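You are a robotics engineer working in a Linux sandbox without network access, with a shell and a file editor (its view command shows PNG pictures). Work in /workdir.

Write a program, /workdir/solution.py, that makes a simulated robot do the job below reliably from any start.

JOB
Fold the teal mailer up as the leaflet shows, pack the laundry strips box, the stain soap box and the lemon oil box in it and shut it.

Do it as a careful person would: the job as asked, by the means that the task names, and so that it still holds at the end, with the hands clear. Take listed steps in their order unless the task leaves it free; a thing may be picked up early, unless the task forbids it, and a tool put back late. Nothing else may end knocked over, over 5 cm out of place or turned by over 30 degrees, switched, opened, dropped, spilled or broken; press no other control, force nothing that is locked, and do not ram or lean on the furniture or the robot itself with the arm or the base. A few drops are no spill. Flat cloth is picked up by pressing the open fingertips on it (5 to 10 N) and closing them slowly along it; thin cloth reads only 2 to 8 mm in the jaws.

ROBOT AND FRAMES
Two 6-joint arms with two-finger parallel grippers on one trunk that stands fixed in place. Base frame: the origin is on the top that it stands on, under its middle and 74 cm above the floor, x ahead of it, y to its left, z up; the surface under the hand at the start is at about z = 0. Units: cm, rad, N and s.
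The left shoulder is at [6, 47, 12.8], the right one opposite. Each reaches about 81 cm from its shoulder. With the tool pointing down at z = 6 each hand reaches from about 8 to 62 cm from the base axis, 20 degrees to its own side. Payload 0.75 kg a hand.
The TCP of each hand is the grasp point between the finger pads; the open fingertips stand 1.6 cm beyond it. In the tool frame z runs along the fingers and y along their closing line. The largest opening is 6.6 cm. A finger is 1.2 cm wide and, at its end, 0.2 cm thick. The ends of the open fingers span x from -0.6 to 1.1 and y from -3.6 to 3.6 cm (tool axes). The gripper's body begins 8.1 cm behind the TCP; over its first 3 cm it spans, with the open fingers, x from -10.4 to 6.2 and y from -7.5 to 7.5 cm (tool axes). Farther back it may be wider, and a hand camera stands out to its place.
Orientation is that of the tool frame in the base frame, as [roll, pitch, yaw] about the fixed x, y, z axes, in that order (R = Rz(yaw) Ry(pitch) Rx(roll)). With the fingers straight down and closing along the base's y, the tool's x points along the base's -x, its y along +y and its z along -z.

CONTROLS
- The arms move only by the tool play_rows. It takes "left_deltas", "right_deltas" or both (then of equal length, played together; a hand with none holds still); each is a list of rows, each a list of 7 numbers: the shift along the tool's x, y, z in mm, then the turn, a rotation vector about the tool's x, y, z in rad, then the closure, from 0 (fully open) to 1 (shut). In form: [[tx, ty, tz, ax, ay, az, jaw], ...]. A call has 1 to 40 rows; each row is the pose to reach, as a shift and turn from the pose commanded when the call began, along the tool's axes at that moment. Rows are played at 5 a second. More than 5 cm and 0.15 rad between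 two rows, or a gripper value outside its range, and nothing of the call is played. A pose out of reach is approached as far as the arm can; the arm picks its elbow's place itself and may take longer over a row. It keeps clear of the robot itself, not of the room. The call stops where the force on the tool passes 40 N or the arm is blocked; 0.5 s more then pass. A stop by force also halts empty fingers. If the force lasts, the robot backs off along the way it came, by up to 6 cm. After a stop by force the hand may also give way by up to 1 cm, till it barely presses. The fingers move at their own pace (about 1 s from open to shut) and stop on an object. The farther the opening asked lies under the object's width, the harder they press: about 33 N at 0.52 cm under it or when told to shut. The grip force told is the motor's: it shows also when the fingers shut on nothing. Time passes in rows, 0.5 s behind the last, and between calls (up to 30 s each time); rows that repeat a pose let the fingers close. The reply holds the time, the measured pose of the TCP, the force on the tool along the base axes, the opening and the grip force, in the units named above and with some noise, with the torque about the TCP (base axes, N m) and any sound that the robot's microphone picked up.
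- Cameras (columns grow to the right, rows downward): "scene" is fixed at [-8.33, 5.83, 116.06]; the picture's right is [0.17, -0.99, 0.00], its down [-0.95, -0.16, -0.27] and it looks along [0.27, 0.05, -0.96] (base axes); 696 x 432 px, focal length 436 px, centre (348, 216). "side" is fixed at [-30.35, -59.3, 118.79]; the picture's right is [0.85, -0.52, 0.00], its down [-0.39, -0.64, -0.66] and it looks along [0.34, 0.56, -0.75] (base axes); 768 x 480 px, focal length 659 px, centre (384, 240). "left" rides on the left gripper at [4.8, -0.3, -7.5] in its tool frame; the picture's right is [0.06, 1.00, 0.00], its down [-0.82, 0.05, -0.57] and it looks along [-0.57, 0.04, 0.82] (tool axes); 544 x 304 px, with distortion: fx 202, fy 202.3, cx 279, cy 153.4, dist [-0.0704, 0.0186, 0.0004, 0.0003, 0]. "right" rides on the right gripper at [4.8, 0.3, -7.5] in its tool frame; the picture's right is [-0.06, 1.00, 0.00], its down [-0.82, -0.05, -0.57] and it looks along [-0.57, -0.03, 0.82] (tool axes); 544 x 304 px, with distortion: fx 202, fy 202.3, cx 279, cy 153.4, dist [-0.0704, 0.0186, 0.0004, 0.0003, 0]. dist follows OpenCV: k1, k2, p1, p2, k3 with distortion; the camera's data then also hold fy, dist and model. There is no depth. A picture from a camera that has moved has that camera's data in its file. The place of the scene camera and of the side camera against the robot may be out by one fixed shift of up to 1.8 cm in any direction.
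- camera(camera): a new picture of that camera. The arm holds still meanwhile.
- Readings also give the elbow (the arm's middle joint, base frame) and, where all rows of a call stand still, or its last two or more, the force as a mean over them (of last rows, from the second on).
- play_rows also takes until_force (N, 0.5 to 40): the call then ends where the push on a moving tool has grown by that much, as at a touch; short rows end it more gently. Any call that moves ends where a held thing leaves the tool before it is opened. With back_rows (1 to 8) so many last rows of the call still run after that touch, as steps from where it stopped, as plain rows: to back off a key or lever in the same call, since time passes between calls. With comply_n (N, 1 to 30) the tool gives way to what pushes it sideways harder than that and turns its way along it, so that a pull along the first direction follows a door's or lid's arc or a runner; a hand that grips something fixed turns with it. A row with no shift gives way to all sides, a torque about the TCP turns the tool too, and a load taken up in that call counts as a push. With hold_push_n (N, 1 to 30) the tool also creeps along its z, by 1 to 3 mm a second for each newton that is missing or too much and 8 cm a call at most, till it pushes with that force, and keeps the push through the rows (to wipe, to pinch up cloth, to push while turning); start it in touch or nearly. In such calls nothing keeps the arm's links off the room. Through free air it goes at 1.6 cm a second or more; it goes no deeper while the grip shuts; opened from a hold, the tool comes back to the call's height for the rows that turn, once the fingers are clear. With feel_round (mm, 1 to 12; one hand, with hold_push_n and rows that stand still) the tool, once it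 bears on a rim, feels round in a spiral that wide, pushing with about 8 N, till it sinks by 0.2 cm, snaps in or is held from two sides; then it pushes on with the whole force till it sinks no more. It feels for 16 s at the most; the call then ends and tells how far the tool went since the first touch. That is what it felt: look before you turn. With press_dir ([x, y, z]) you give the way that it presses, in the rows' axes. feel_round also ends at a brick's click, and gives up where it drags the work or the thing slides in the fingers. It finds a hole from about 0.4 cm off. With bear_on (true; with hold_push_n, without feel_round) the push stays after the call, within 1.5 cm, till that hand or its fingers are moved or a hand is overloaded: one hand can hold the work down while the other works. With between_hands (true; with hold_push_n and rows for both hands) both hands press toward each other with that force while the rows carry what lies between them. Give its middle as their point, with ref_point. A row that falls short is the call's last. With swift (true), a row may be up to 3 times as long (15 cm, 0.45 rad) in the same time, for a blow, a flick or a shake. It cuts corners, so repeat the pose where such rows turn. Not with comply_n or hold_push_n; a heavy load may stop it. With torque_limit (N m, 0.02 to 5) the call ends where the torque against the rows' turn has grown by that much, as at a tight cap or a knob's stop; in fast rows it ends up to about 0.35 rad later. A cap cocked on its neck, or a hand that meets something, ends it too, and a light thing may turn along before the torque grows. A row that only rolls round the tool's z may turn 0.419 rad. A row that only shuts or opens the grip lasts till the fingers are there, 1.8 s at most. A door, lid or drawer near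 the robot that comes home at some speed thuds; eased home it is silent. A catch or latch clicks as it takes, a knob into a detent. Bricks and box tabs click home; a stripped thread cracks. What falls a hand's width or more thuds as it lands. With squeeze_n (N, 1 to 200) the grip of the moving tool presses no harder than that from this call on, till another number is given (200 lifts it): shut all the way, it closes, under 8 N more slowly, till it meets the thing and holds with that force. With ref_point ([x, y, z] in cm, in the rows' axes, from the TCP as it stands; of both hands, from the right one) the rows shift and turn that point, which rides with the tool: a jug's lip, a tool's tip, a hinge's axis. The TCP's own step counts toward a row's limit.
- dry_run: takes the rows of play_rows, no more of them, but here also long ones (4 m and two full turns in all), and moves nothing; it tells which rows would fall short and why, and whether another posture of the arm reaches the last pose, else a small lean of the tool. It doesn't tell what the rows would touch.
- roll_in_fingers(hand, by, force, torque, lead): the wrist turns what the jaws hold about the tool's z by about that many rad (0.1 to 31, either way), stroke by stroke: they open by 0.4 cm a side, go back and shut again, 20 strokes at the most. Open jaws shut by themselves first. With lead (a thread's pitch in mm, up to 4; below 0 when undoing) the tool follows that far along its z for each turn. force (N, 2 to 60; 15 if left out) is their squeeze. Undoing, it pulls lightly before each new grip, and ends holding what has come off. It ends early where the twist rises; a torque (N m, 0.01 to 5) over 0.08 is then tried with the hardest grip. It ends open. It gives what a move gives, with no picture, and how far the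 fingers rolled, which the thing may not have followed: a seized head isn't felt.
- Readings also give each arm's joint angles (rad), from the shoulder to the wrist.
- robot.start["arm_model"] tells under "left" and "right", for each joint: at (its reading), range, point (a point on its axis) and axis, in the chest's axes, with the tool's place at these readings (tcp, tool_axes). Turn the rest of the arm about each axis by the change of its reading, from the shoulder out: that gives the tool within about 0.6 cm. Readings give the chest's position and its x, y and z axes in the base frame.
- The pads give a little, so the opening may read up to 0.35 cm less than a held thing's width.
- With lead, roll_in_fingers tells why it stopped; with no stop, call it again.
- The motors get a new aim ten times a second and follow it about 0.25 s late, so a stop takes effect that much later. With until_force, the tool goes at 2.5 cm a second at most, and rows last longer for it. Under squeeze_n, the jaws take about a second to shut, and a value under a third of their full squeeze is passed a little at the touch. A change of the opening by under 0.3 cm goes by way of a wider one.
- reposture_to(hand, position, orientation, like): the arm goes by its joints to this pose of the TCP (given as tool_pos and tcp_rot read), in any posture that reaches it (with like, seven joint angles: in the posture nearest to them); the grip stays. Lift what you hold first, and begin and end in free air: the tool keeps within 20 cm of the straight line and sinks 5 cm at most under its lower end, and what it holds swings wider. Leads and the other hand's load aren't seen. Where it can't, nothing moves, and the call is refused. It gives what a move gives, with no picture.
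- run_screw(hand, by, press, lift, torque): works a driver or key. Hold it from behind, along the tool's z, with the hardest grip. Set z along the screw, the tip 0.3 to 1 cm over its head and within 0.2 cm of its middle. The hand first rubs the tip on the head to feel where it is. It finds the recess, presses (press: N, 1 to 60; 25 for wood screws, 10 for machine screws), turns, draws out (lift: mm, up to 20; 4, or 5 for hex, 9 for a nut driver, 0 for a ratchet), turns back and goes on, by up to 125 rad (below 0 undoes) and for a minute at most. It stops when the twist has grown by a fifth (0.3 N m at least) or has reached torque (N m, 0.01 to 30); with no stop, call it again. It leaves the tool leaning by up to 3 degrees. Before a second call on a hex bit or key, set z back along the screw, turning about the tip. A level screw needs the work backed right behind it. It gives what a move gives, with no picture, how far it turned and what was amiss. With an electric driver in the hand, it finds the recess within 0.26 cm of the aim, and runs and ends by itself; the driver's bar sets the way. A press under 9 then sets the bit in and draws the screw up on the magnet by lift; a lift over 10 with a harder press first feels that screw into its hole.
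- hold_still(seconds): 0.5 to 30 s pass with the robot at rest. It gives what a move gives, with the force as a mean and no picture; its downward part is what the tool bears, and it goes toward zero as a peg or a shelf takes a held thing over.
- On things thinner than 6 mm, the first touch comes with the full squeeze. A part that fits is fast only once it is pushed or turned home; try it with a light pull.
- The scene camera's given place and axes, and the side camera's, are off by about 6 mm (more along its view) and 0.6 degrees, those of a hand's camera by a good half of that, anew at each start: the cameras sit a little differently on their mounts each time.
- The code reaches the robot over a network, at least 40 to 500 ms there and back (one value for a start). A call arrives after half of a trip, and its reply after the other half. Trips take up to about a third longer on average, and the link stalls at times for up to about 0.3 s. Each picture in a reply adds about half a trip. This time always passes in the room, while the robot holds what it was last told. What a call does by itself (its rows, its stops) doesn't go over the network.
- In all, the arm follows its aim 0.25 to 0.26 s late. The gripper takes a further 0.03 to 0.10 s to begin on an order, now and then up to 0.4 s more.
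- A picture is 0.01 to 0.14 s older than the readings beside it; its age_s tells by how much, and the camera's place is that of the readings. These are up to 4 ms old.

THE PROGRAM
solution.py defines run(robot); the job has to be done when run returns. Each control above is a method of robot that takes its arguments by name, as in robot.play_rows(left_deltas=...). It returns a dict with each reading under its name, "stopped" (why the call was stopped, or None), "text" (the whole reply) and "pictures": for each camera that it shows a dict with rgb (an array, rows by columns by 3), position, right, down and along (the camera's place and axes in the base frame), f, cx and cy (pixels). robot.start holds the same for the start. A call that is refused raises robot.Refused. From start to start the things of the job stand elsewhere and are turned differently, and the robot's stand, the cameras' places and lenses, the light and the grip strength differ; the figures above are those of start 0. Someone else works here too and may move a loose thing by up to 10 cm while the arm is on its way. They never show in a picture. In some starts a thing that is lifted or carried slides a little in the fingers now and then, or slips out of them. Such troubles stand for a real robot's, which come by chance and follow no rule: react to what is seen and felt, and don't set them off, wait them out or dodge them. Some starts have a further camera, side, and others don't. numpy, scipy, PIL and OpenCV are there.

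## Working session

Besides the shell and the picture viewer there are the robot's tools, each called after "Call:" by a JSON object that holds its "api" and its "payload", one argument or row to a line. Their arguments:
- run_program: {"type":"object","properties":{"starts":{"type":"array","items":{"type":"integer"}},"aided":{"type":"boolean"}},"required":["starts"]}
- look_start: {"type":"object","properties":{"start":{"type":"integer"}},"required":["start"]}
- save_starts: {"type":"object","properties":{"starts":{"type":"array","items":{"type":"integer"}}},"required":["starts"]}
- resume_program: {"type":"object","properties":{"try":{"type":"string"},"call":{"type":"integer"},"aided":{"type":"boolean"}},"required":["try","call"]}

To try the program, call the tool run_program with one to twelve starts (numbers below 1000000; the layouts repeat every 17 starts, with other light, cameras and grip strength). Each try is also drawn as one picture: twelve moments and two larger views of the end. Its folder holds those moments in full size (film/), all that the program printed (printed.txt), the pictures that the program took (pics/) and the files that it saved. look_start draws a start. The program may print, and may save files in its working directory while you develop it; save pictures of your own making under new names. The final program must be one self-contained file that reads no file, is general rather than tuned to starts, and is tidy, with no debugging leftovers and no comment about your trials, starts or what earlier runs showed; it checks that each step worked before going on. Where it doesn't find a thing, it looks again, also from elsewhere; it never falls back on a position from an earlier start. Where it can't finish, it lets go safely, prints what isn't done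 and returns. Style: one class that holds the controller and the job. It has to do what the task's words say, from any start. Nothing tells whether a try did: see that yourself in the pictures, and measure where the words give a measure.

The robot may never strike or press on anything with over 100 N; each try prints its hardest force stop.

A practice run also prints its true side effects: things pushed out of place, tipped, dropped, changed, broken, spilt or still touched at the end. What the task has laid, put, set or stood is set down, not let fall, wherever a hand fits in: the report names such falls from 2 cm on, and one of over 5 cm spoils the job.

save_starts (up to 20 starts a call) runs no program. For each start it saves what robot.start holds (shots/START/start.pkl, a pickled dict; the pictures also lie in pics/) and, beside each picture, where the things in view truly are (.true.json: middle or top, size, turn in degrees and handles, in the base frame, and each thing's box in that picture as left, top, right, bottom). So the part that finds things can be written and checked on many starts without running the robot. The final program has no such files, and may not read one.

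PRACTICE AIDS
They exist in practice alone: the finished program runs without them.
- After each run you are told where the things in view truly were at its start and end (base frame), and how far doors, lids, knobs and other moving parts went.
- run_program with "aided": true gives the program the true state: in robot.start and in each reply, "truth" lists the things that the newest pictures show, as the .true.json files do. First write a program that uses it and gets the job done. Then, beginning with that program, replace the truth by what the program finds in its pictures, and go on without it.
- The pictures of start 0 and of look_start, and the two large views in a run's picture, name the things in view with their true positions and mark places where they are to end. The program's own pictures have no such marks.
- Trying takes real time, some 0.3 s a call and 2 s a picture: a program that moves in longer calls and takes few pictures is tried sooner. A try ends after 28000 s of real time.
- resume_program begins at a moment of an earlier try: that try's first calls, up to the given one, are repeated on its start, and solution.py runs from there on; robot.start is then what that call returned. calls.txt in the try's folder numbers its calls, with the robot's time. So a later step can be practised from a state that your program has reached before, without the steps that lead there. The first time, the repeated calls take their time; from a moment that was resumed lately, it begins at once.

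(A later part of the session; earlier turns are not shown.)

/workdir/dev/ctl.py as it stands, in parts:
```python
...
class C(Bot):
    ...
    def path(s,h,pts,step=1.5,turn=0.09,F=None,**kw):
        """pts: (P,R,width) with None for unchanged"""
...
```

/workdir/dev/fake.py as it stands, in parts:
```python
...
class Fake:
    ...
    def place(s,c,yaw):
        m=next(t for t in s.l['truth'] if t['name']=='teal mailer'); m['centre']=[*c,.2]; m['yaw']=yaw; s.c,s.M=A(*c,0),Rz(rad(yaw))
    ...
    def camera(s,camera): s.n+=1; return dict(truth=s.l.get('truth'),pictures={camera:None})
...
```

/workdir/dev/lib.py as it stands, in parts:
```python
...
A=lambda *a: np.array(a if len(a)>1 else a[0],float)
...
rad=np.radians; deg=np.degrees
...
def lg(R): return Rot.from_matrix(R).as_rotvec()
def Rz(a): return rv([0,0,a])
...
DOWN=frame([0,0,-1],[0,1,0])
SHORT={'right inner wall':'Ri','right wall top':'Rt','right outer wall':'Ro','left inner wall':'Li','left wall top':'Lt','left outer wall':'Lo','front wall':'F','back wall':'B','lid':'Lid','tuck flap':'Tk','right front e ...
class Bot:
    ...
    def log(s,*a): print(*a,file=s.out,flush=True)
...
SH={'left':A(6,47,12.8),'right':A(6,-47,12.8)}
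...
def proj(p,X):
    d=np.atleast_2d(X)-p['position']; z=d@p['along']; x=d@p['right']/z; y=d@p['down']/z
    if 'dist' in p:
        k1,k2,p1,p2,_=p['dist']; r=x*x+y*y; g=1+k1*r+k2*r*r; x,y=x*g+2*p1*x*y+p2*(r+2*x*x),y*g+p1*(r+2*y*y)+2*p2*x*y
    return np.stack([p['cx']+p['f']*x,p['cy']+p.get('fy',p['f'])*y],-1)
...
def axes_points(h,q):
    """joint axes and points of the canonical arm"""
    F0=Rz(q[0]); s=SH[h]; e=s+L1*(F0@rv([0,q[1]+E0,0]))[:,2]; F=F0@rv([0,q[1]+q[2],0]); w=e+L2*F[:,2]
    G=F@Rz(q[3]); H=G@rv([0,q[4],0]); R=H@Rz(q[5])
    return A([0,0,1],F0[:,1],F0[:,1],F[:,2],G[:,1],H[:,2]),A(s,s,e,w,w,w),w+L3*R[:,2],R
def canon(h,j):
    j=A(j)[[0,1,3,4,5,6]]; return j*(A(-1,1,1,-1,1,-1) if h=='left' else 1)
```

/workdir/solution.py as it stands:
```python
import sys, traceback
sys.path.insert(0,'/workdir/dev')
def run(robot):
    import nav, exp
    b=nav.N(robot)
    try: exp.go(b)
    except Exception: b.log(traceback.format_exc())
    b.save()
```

View /workdir/tmp/a.png

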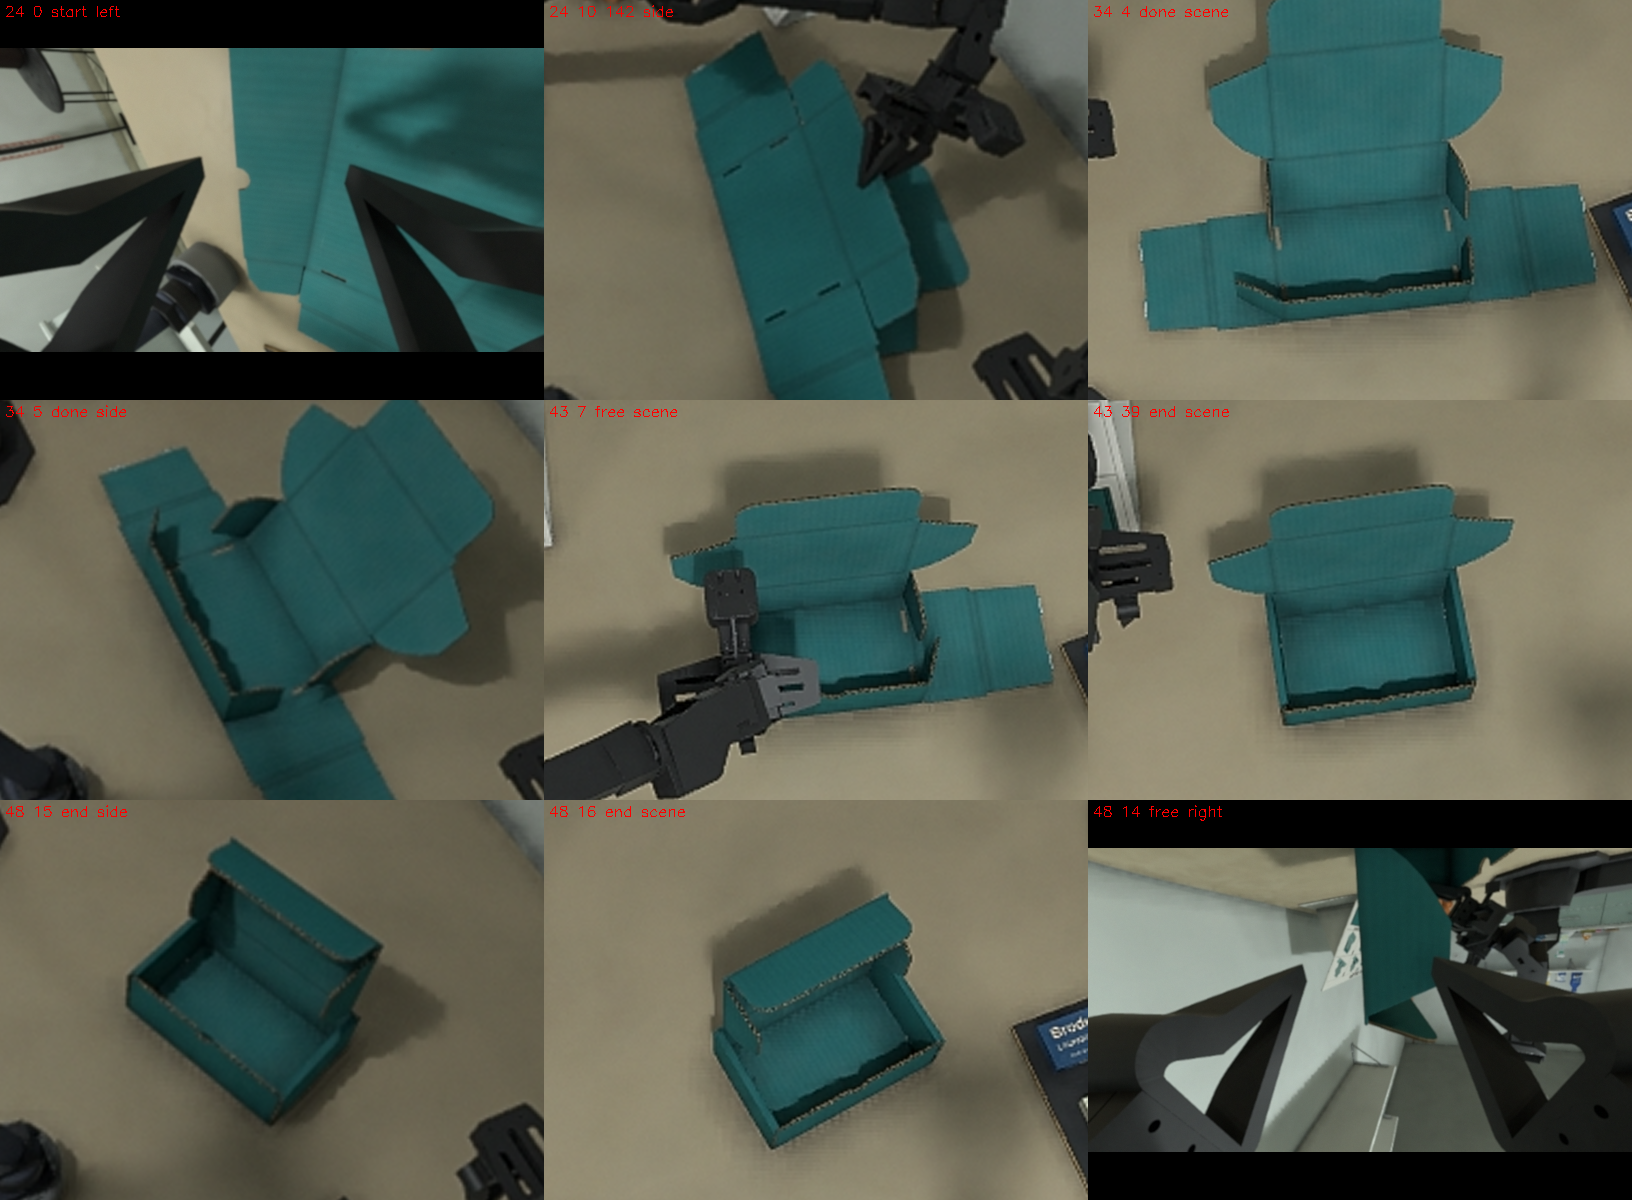

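```bash
cd /workdir; cat > tmp/q.py <<'E'
import sys,pickle,json,glob; sys.path.insert(0,'dev')
from lib import *
for i in range(17):
    T={}
    for f in glob.glob(f'shots/{i}/pics/*.true.json'):
        for t in json.load(open(f))['things']: T[t['name']]=t
    print(i,[(n[:14],t.get('centre') or t.get('top'),t.get('size'),t.get('yaw')) for n,t in T.items() if not n.startswith('teal mailer ') and 'box' not in n] if i in(0,1,3,11) else '')
E=[]
for r in glob.glob('runs/04*'):
    for s in pickle.load(open(r+'/shots.pkl','rb')):
        l=s[4]
        for h in SH:
            _,_,P,R=axes_points(h,canon(h,l[h+'_joint angles'])); E.append(np.r_[P-l[h+'_tool_pos'],deg(lg(R.T@Rot.from_euler('xyz',l[h+'_tcp_rot']).as_matrix())),l[h+'_joint angles'][2]])
E=A(E); print(E.mean(0),E.std(0),np.abs(E).max(0))
s=pickle.load(open('shots/0/start.pkl','rb')); print(s.keys()); print({k:v for k,v in s['pictures']['left'].items() if k!='rgb'})
E
python tmp/q.py; grep -h STOPPED runs/0[12]*/log.txt | cut -c1-420 | sort -u -k6 | head -5; python - <<'E'
import os,glob,time
for r in sorted(glob.glob('/workdir/runs/04[3-9]*')):
    f=sorted(glob.glob(r+'/pics/*')); print(r,len(open(r+'/calls.txt').readlines()),len(f),time.ctime(os.path.getmtime(r+'/solution.py')),time.ctime(os.path.getmtime(r+'/log.txt')))
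E
```

```text
0 [('teal mailer', [7.3, 24.5, 0.2], [20.6, 12.8, 0.3], -61.0), ('small black bo', [17.8, -18.0, 0.5], [14.0, 26.0, 0.9], -119.0)]
1 [('teal mailer', [10.0, -22.6, 0.2], [20.6, 12.8, 0.3], 87.0), ('small black bo', [4.2, 20.4, 0.5], [14.0, 26.0, 0.9], -11.0)]
2 
3 [('teal mailer', [6.5, 22.9, 0.2], [20.6, 12.8, 0.3], -78.0), ('small black bo', [23.5, -15.1, 0.5], [14.0, 26.0, 0.9], -23.0)]
4 
5 
6 
7 
8 
9 
10 
11 [('teal mailer', [4.9, 18.8, 0.2], [20.6, 12.8, 0.3], -85.0), ('small black bo', [9.3, -19.1, 0.5], [14.0, 26.0, 0.9], -95.0), ('leaflet', [55.6, 46.4, 13.3], [42.0, 19.3, 26.5], -93.0)]
12 
13 
14 
15 
16 
[-0.    0.   -0.03  0.01 -0.05  0.    0.  ] [0.03 0.03 0.03 0.06 0.05 0.07 0.  ] [0.08 0.1  0.14 0.25 0.2  0.21 0.  ]
dict_keys(['stopped', 'text', 'time_s', 'left_tool_pos', 'left_tcp_rot', 'left_force', 'left_wrist_torque', 'left_grip_width', 'left_gripper_force', 'left_joint angles', 'left_elbow', 'right_tool_pos', 'right_tcp_rot', 'right_force', 'right_wrist_torque', 'right_grip_width', 'right_gripper_force', 'right_joint angles', 'right_elbow', 'chest position', 'chest axes', 'pictures', 'arm_model'])
{'position': array([27.45, 26.57, 36.81]), 'right': array([-0.06,  1.  ,  0.01]), 'down': array([0.82, 0.04, 0.57]), 'along': array([ 0.57,  0.04, -0.82]), 'f': 202.0, 'cx': 279.0, 'cy': 153.4, 'fy': 202.3, 'dist': array([-0.07,  0.02,  0.  ,  0.  ,  0.  ]), 'model': 'radial', 'age_s': 0.038}
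  STOPPED 18 play_rows stopped in row 11 (left hand): the force on the tool passed its limit at 49 N (the readings are from after the stop); the commanded pose is now the measured one
  STOPPED 52 play_rows stopped in row 2 (left hand): the force on the tool passed its limit at 45 N (the readings are from after the stop); the commanded pose is now the measured one
  STOPPED 6 play_rows stopped in row 3 (left hand): the force on the tool passed its limit at 40 N (the readings are from after the stop); the commanded pose is now the measured one
  STOPPED 8 play_rows stopped in row 4 (left hand): the held thing left the tool; the commanded pose is now the measured one
  STOPPED 20 play_rows stopped in row 4 (right hand): the force on the tool passed its limit at 40 N (the readings are from after the stop); the commanded pose is now the measured one
/workdir/runs/043_start2 375 82 Tue Dec 22 06:19:17 2026 Tue Dec 22 06:23:45 2026
/workdir/runs/044_start2 409 30 Tue Dec 22 06:27:09 2026 Tue Dec 22 06:33:38 2026
/workdir/runs/045_start2 441 60 Tue Dec 22 06:37:36 2026 Tue Dec 22 06:39:48 2026
/workdir/runs/046_start2 444 60 Tue Dec 22 06:42:46 2026 Tue Dec 22 06:46:42 2026
/workdir/runs/047_start2 474 62 Tue Dec 22 06:48:21 2026 Tue Dec 22 06:53:20 2026
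/workdir/runs/048_start2 505 70 Tue Dec 22 06:55:40 2026 Tue Dec 22 07:00:00 2026
/workdir/runs/049_start2 511 44 Tue Dec 22 07:01:59 2026 Tue Dec 22 07:04:53 2026
```

```bash
cd /workdir; python - <<'E'
import pickle,numpy as np,cv2
T=[]
for i,c in((0,'side'),(1,'scene'),(1,'side'),(8,'scene'),(16,'scene'),(5,'side')):
    p=pickle.load(open(f'shots/{i}/start.pkl','rb'))['pictures'][c]; T.append(cv2.resize(p['rgb'][:,:,::-1],(520,325),interpolation=cv2.INTER_AREA))
cv2.imwrite('tmp/a.png',np.vstack([np.hstack(T[:3]),np.hstack(T[3:])]))
E
```

```text
(no output)
```

View /workdir/tmp/a.png

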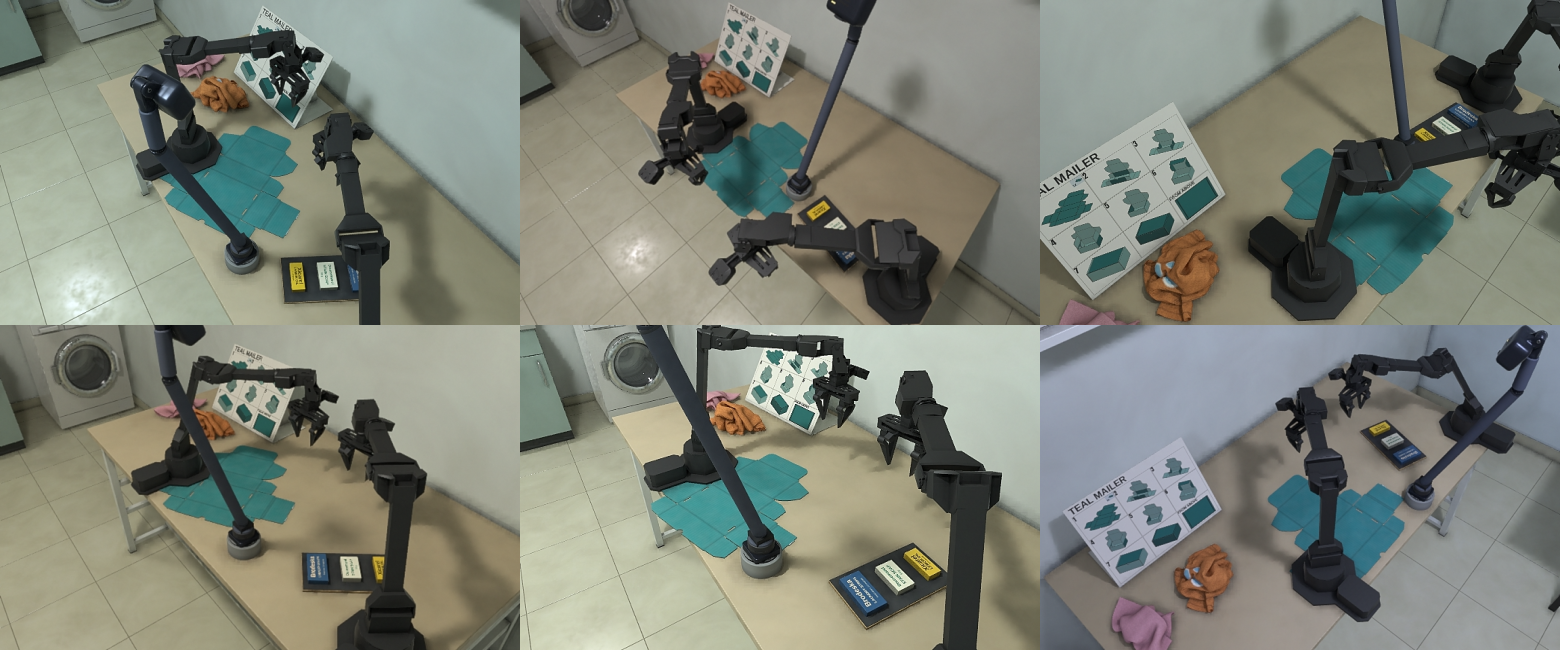

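```bash
cd /workdir; cat > tmp/q.py <<'E'
import sys,pickle,json,glob; sys.path.insert(0,'dev')
from vis import *
out={}
for i in range(17):
    T={}
    for f in glob.glob(f'shots/{i}/pics/*.true.json'):
        for t in json.load(open(f))['things']: T[t['name']]=t
    s=pickle.load(open(f'shots/{i}/start.pkl','rb')); m=T['teal mailer']; c=A(*m['centre'][:2],0); M=Rz(rad(m['yaw']))
    for cam,p in s['pictures'].items():
        def col(X):
            uv=proj(p,X).astype(int); d=X-p['position']; ok=(uv[:,0]>=0)&(uv[:,1]>=0)&(uv[:,0]<p['rgb'].shape[1])&(uv[:,1]<p['rgb'].shape[0])&(np.linalg.norm(d,axis=1)<2*d@p['along'])
            return p['rgb'][uv[ok,1],uv[ok,0]].astype(float)
        g=np.random.rand(400,3)-.5
        S={'teal':col(c+(g*A(16,30,0)+A(0,8,0))@M.T),'table':col(c+(g*A(10,16,0)+A(21,27,0))@M.T)}
        for n in T:
            if n.endswith('box') and cam in('scene','side'): S[n[:5]]=col(A(T[n]['centre'])+(g*A(*T[n]['size'][:2],0)*.6+A(0,0,.8))@Rz(rad(T[n]['yaw'])).T)
        for k,v in S.items():
            if len(v)>100:
                v=np.median(v,0)
                if v.max()>50: out.setdefault((k,cam in('scene','side')),[]).append((*np.log((v[[0,2]]+4)/(v[1]+4)),v[1]))
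for k,v in out.items(): v=A(v); print(k,len(v),'\n',np.percentile(v,[0,10,50,90,100],axis=0).T)
E
python tmp/q.py
```

```text
('teal', True) 34 
 [[ -0.79  -0.75  -0.73  -0.69  -0.6 ]
 [ -0.05  -0.05  -0.     0.02   0.14]
 [ 69.   100.3  110.5  133.   143.  ]]
('table', True) 33 
 [[ -0.06   0.01   0.06   0.09   0.14]
 [ -0.31  -0.25  -0.21  -0.17   0.14]
 [ 44.    98.6  133.   160.8  171.  ]]
('laund', True) 31 
 [[ -0.51  -0.38  -0.26  -0.12  -0.07]
 [  0.03   0.08   0.21   0.28   0.38]
 [ 51.    66.    86.   104.5  121.  ]]
('stain', True) 33 
 [[ -0.13  -0.09  -0.05  -0.02   0.06]
 [ -0.23  -0.16  -0.12  -0.09   0.03]
 [ 62.5  125.3  193.   220.   235.  ]]
('lemon', True) 30 
 [[  0.08   0.1    0.14   0.19   0.27]
 [ -1.47  -1.29  -1.1   -0.84  -0.52]
 [ 58.    85.4  120.5  159.3  187.  ]]
('table', False) 28 
 [[ -0.01   0.     0.05   0.09   0.12]
 [ -0.26  -0.25  -0.21  -0.17  -0.15]
 [124.   133.7  143.5  166.   177.  ]]
('teal', False) 4 
 [[ -0.82  -0.81  -0.77  -0.73  -0.72]
 [ -0.02  -0.01   0.     0.03   0.03]
 [109.   109.   113.   123.3  126.  ]]/workdir/tmp/q.py:11: RuntimeWarning: invalid value encountered in cast
  uv=proj(p,X).astype(int); d=X-p['position']; ok=(uv[:,0]>=0)&(uv[:,1]>=0)&(uv[:,0]<p['rgb'].shape[1])&(uv[:,1]<p['rgb'].shape[0])&(np.linalg.norm(d,axis=1)<2*d@p['along'])
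```

```bash
mkdir -p /workdir/src && cd /workdir && cat > src/a_base.py <<'E'
"""Folds the teal mailer as its leaflet shows, packs the three boxes in it and shuts it.

Lengths are in cm and angles in degrees. The mailer's own frame starts at the middle of its base,
with u to its right, v toward the lid and z up; its place on the table is (x, y, yaw). A pose is
(point between the fingertips, tool rotation, jaw opening), and a path is a list of poses.
"""
import re
from itertools import product

import cv2
import numpy as np
from scipy import ndimage
from scipy.spatial import cKDTree
from scipy.spatial.distance import cdist
from scipy.spatial.transform import Rotation

U, V, UP = np.eye(3)


# ---------------------------------------------------------------------------------------- geometry

def vec(*values):
    return np.array(values, float)


def sin(angle):
    return np.sin(np.radians(angle))


def cos(angle):
    return np.cos(np.radians(angle))


def atan2(y, x):
    return np.degrees(np.arctan2(y, x))


def wrap(angle):
    return (angle + 180) % 360 - 180


def length(vectors):
    return np.linalg.norm(vectors, axis=-1)


def unit(vectors):
    return vectors / (length(vectors)[..., None] + 1e-12)


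def dot(first, second):
    return (first * second).sum(-1)


def apply(rotation, vectors):
    return (rotation @ vectors[..., None])[..., 0]


def turn(axis, angle):
    """Rotation matrices about a unit axis, for one angle or an array of them."""
    skew, angle = np.cross(np.eye(3), axis), np.asarray(angle, float)[..., None, None]
    return np.eye(3) + sin(angle) * skew + (1 - cos(angle)) * (skew @ skew)


def slope(azimuth, elevation):
    """Unit vector toward the given azimuth and elevation."""
    return vec(cos(azimuth) * cos(elevation), sin(azimuth) * cos(elevation), sin(elevation))


def tool(fingers, x):
    """Tool rotation with z along `fingers` and the camera's side as near to `x` as can be."""
    z = unit(fingers)
    x = unit(x - z * (x @ z))
    return np.column_stack([x, np.cross(z, x), z])


def moved(pose, by=(0, 0, 0), back=0, opening=None):
    """The pose shifted, drawn back along the fingers, or with another opening."""
    return pose[0] + by - pose[1][:, 2] * back, pose[1], pose[2] if opening is None else opening


def swung(pose, pivot, axis, angle):
    rotation = turn(axis, angle)
    return pivot + rotation @ (pose[0] - pivot), rotation @ pose[1], pose[2]


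def dense(path, step=2.0, step_turn=5.0):
    """Points, rotations and openings along a path, at most the given steps apart."""
    rows = [path[0]]
    for (p0, r0, w0), (p1, r1, w1) in zip(path, path[1:]):
        change = Rotation.from_matrix(r0.T @ r1).as_rotvec(degrees=True)
        count = max(1, int(np.ceil(max(length(p1 - p0) / step, length(change) / step_turn) - 1e-6)))
        rows += [(p0 + (p1 - p0) * t, r0 @ turn(unit(change), length(change) * t), w0 + (w1 - w0) * t)
                 for t in np.arange(1, count + 1) / count]
    return tuple(np.array(column, float) for column in zip(*rows))


def placed(points, place):
    """Points (n, 3) of the mailer's frame in the base frame, for one place or an array of them."""
    return points @ np.swapaxes(turn(UP, place[..., 2]), -1, -2) + (place * (1, 1, 0))[..., None, :]


# ---------------------------------------------------------------------------------------- the arms

HANDS = ('left', 'right')
OTHER = {'left': 'right', 'right': 'left'}
SHOULDER = {'left': vec(6, 47, 12.8), 'right': vec(6, -47, 12.8)}
JOINT_SIGN = {'left': vec(-1, 1, 1, -1, 1, -1), 'right': np.ones(6)}
UPPER_ARM, FOREARM, WRIST_TO_TIP, TCP_TO_TIP, ELBOW_OFFSET = 30.585, 30.0, 21.6, 1.6, 11.23
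JOINT_LOW = vec(-172, -100, 30, -171, -102, -171)
JOINT_HIGH = vec(172, 67, 158, 171, 123, 171)
WIDE = 6.6
CAMERA_AT = vec(4.8, 0, -9.1)
SIGHT = vec(-sin(20), 0, cos(20))

# How far a joint stays behind its command, in degrees: by friction, and per N m of weight or push.
FRICTION = vec(.14, .11, .13, .2, .29, .17)
FRICTION_PER_WEIGHT = vec(0, .10, .11, .2, 0, .3)
SAG_PER_WEIGHT = vec(0, .15, .14, .57, .48, .72)
GIVE_PER_PUSH = vec(.19, .19, .19, .57, .57, .72)

# Spheres (x, y, z from the fingertips, radius) round one finger and round the rest of the hand.
FINGER = vec((0, .1, -.4, .5), (0, .5, -1.8, .8), (0, .7, -3.3, 1.1), (0, 1, -5, 1.4), (0, 1.2, -7, 1.7))
BODY = vec((-9, 0, -13.4, 3), (-5, 0, -14.1, 1.8), (5.4, 0, -9.8, 1.2), (-1, 0, -13.1, 3.3),
           (-1, 0, -17.6, 3.3), (0, 0, -21.6, 3.6),
           *((x, y, -10.2, 1.4) for x in (-.8, 1.8) for y in (-6.6, -4.6, -2.6, 2.6, 4.6, 6.6)))
HAND_RADII = np.r_[np.repeat(FINGER[:, 3], 2), BODY[:, 3]]
ARM_RADII = np.r_[HAND_RADII, np.full(5, 3.8)]

# Spread of the errors that are measured anew at each start: for each arm its joint offsets and its
# camera's shift and turn, then the shift and turn of the scene camera.
ERROR_SPREAD = np.r_[np.tile((1.5, 1, 1, 2, 2.5, 2, .3, .3, .6, .4, .4, .4), 2), 1.2, 1.2, 1.5, .7, .7, .7]
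ERRORS_OF = {'left': slice(0, 12), 'right': slice(12, 24), 'scene': slice(24, 30)}


def forward(hand, joints):
    """Fingertip point, tool rotation, and a point on and the direction of each joint's axis."""
    q = np.moveaxis(joints, -1, 0)
    plane = turn(UP, q[0])
    fore = plane @ turn(V, q[1] + q[2])
    roll = fore @ turn(UP, q[3])
    rotation = roll @ turn(V, q[4]) @ turn(UP, q[5])
    elbow = SHOULDER[hand] + UPPER_ARM * (plane @ turn(V, q[1] + ELBOW_OFFSET))[..., 2]
    wrist = elbow + FOREARM * fore[..., 2]
    shoulder = np.broadcast_to(SHOULDER[hand], elbow.shape)
    pivots = np.stack([shoulder, shoulder, elbow, wrist, wrist, wrist], -2)
    axes = np.stack([plane[..., 2], plane[..., 1], plane[..., 1], fore[..., 2], roll[..., 1],
                     rotation[..., 2]], -2)
    return wrist + WRIST_TO_TIP * rotation[..., 2], rotation, pivots, axes


def inverse(hand, points, rotations):
    """Joint angles (2, ..., n, 6) along paths of n poses for both wrist postures, and their slack.

    The slack is the distance in degrees from the nearest joint limit or awkward posture.
    """
    wrist = points - WRIST_TO_TIP * rotations[..., 2] - SHOULDER[hand]
    radius = length(wrist[..., :2])
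    stretch = (dot(wrist, wrist) - UPPER_ARM ** 2 - FOREARM ** 2) / (2 * UPPER_ARM * FOREARM)
    bend = np.degrees(np.arccos(np.clip(stretch, -1, 1)))
    lean = atan2(radius, wrist[..., 2]) - atan2(FOREARM * sin(bend), UPPER_ARM + FOREARM * cos(bend))
    heading = atan2(wrist[..., 1], wrist[..., 0])
    rest = turn(V, -lean - bend) @ turn(UP, -heading) @ rotations
    pitch = np.degrees(np.arccos(np.clip(rest[..., 2, 2], -1, 1)))
    joints = np.stack([heading, lean - ELBOW_OFFSET, bend + ELBOW_OFFSET,
                       atan2(rest[..., 1, 2], rest[..., 0, 2]), pitch,
                       atan2(rest[..., 2, 1], -rest[..., 2, 0])], -1)
    flipped = wrap(joints * (1, 1, 1, 1, -1, 1) + (0, 0, 0, 180, 0, 180))
    joints = np.unwrap(np.stack([joints, flipped]), period=360, axis=-2)
    slack = np.minimum(joints - JOINT_LOW, JOINT_HIGH - joints).min(-1)
    awkward = np.minimum(np.minimum(pitch - 14, 2 * (radius - 17)), 200 * (1 - stretch))
    return joints, np.minimum(slack, awkward)


def hand_spheres(points, rotations, openings):
    """Centres of the spheres of HAND_RADII, from the fingertips back."""
    mirror = np.tile(vec((1, 1, 1), (1, -1, 1)), (len(FINGER), 1))
    half = np.asarray(openings, float)[..., None, None] / 2
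    fingers = (np.repeat(FINGER[:, :3], 2, axis=0) + half * V) * mirror
    back = np.swapaxes(rotations, -1, -2)
    return points[..., None, :] + np.concatenate([fingers @ back, BODY[:, :3] @ back], -2)


def arm_spheres(hand, joints, opening):
    """Centres of the spheres of ARM_RADII: the hand's, then the forearm's."""
    tip, rotation, pivots, _ = forward(hand, joints)
    elbow, wrist = pivots[..., 2:3, :], pivots[..., 3:4, :]
    forearm = wrist + (elbow - wrist) * np.linspace(.2, 1, 5)[:, None]
    return np.concatenate([hand_spheres(tip, rotation, opening), forearm], -2)


def gap_between(first, second, radii):
    """Least gap between two stacks of sphere centres that have the same radii."""
    gaps = cdist(first.reshape(-1, 3), second.reshape(-1, 3)).reshape(-1, len(radii), second.size // 3)
    return (gaps - radii[:, None] - np.resize(radii, second.size // 3)).min()


# -------------------------------------------------------------------------------------- the mailer

MID = 0.15                       # half the card's thickness
HALF_U, HALF_V = 10.33, 6.4      # half the base
WALL, WALL_TOP, INNER_WALL, FRONT_WALL = 7.09, 0.67, 6.7, 6.9
LID_HINGE, TUCK_HINGE, WING_HINGE, EAR_HINGE = 13.5, 25.97, 9.2, 10.0
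SIDES = (1, -1)                  # right, left


def blank_panels():
    """Each panel of the flat blank: its parent, a point on its hinge, the hinge's axis, its outline."""
    def both(half):
        return half + [(-u, v) for u, v in half[::-1]]

    def mirrored(outline, across, along=1):
        return [(across * u, along * v) for u, v in outline][::across * along]

    ear = [(10, 6.75), (15.4, 6.75), (15.75, 7.1), (15.75, 11.7), (13.45, 12.95), (10, 13.2)]
    wing = [(9.2, 13.9), (10.6, 14.35), (11.45, 14.8), (12.7, 15.8), (13.8, 17.1), (14.7, 18.4),
            (15.2, 19.2), (15.2, 23.2), (9.2, 25.3)]
    panels = {
        'base': (None, (0, 0), U, both([(10.33, -6.4), (10.33, 6.4)])),
        'front': ('base', (0, -HALF_V), -U,
                  both([(.01, -12.3), (.7, -12.6), (1, -13.3), (10, -13.3), (10, -6.4)])),
        'back': ('base', (0, HALF_V), U, both([(10, 6.4), (10, 13.5)])),
        'lid': ('back', (0, LID_HINGE), U, both([(9.2, 13.5), (9.2, 25.97)])),
        'tuck': ('lid', (0, TUCK_HINGE), U,
                 both([(8.65, 25.97), (8.65, 30.4), (8.4, 31.4), (7.7, 32.1), (6.65, 32.4)])),
    }
    for side in SIDES:
        for name, parent, hinge, outline in (
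                ('outer', 'base', 10.33, [(10.33, -6.45), (17.42, -6.45), (17.42, 6.45), (10.33, 6.45)]),
                ('top', ('outer', side), 17.42, [(17.42, -6.1), (18.09, -6.1), (18.09, 6.1), (17.42, 6.1)]),
                ('inner', ('top', side), 18.09, [(18.09, -6.05), (24.8, -5.75), (24.8, 5.75), (18.09, 6.05)]),
                ('front ear', 'front', EAR_HINGE, mirrored(ear, 1, -1)),
                ('back ear', 'back', EAR_HINGE, ear),
                ('wing', 'lid', WING_HINGE, wing)):
            panels[name, side] = (parent, (side * hinge, 0), -side * V, mirrored(outline, side))
    return {name: (parent, vec(*pivot, MID), axis, np.c_[outline, np.full(len(outline), MID)])
            for name, (parent, pivot, axis, outline) in panels.items()}


PANELS = blank_panels()
NAMES = list(PANELS)
HINGES = NAMES[1:]
PANEL_MAP = np.full((700, 700), -1, np.int32)
for _number, _panel in enumerate(PANELS.values()):
    cv2.fillPoly(PANEL_MAP, [np.int32((_panel[3][:, :2] + 35) * 160 - 8)], _number, shift=4)


def panel_at(points):
    """Number of the panel that covers each point of the flat blank, or -1."""
    cells = np.clip((points[..., :2] + 35) * 10, 0, 699).astype(int)
    return PANEL_MAP[cells[..., 1], cells[..., 0]]


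def blank_samples():
    """Points along all edges with their outward normals and panels, and points all over the faces."""
    edges = []
    for number, (_, _, _, outline) in enumerate(PANELS.values()):
        for start, end in zip(outline, np.roll(outline, -1, axis=0)):
            count = max(1, int(length(end - start) / .8))
            normal = np.cross(unit(end - start), UP)
            edges += [(start + (end - start) * (k + .5) / count, normal, number) for k in range(count)]
    faces = vec(*product(np.arange(-24.5, 25, 1.4), np.arange(-12.7, 33, 1.4), [MID]))
    return *(np.array(column) for column in zip(*edges)), faces[panel_at(faces) >= 0]


EDGE, EDGE_NORMAL, EDGE_PANEL, FACE = blank_samples()
EDGE_IS_CUT = panel_at(EDGE + .17 * EDGE_NORMAL) < 0
FACE_PANEL = panel_at(FACE)
CARD, CARD_PANEL = np.r_[EDGE, FACE], np.r_[EDGE_PANEL, FACE_PANEL]


def panel_frames(angles):
    """Rotation and shift of each panel from the flat blank to the mailer with these hinge angles."""
    frames = {'base': (np.eye(3), np.zeros(3))}
    for name in HINGES:
        parent, pivot, axis, _ = PANELS[name]
        (rotation, shift), fold = frames[parent], turn(axis, angles[name])
        frames[name] = rotation @ fold, shift + rotation @ (pivot - fold @ pivot)
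    return tuple(np.array(column) for column in zip(*frames.values()))


def folded(frames, points, panels):
    return apply(frames[0][panels], points) + frames[1][panels]


def card_distance(frames, eye, points):
    """How far from the eye the ray to each point first meets the card; infinite where it doesn't."""
    rotations, shifts = frames
    eyes = apply(np.swapaxes(rotations, 1, 2), eye - shifts)[:, None]
    rays = unit(points - eye) @ rotations
    distance = (MID - eyes[..., 2]) / (rays[..., 2] + 1e-9)
    met = panel_at(eyes + rays * distance[..., None]) == np.arange(len(NAMES))[:, None]
    return np.where(met & (distance > 0), distance, np.inf).min(0)


# A wall is worked in the upright plane across its hinge, in (inward, up) coordinates.

def along(angle):
    """Direction of a wall that is raised by this angle."""
    return vec(-cos(angle), sin(angle))


def outside(angle):
    """Normal of the outer face of a wall that is raised by this angle."""
    return vec(-sin(angle), -cos(angle))


def on_wall(angle, radius, offset=0.):
    return vec(0, MID) + radius * along(angle) + offset * outside(angle)


def on_inner_wall(outer, top, rolled, radius):
    """Point on the inner side wall, which is `rolled` against the outer one by way of the wall top."""
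    return on_wall(outer, WALL) + WALL_TOP * along(outer + top) + radius * along(outer + rolled)


def section(origin, inward, flip):
    """Maker of poses in the plane across a hinge; `flip` tells which way the camera faces."""
    axis = np.cross(UP, inward)

    def pose(point, elevation, opening=0., finger=0, slant=0):
        """`point` lies between the fingers, or at the tip of the outer (1) or inner (-1) one."""
        point = point - finger * outside(elevation) * opening / 2
        rotation = turn(axis, elevation - 90) @ tool(axis * sin(slant) - UP * cos(slant), flip * axis)
        return origin + inward * point[0] + UP * point[1], rotation, opening
    return pose


# ------------------------------------------------------------------------ the boxes and the room

# Size of each box, where its middle goes across the mailer, and how it leans as it is set down.
BOXES = {'laundry strips': (vec(10, 5.4, 1.6), 5.2, 14),
         'stain soap': (vec(7.8, 4.8, 1.7), -5.5, -14),
         'lemon oil': (vec(8.2, 3.6, 1.7), -0.3, 0)}
BOX_V = 0.5
BOARD_TOP = 0.9

CELL, ROOM_CORNER, ROOM_CELLS = 1.25, vec(-65, -80, 0), (116, 129, 34)
E
```

```text
(no output)
```

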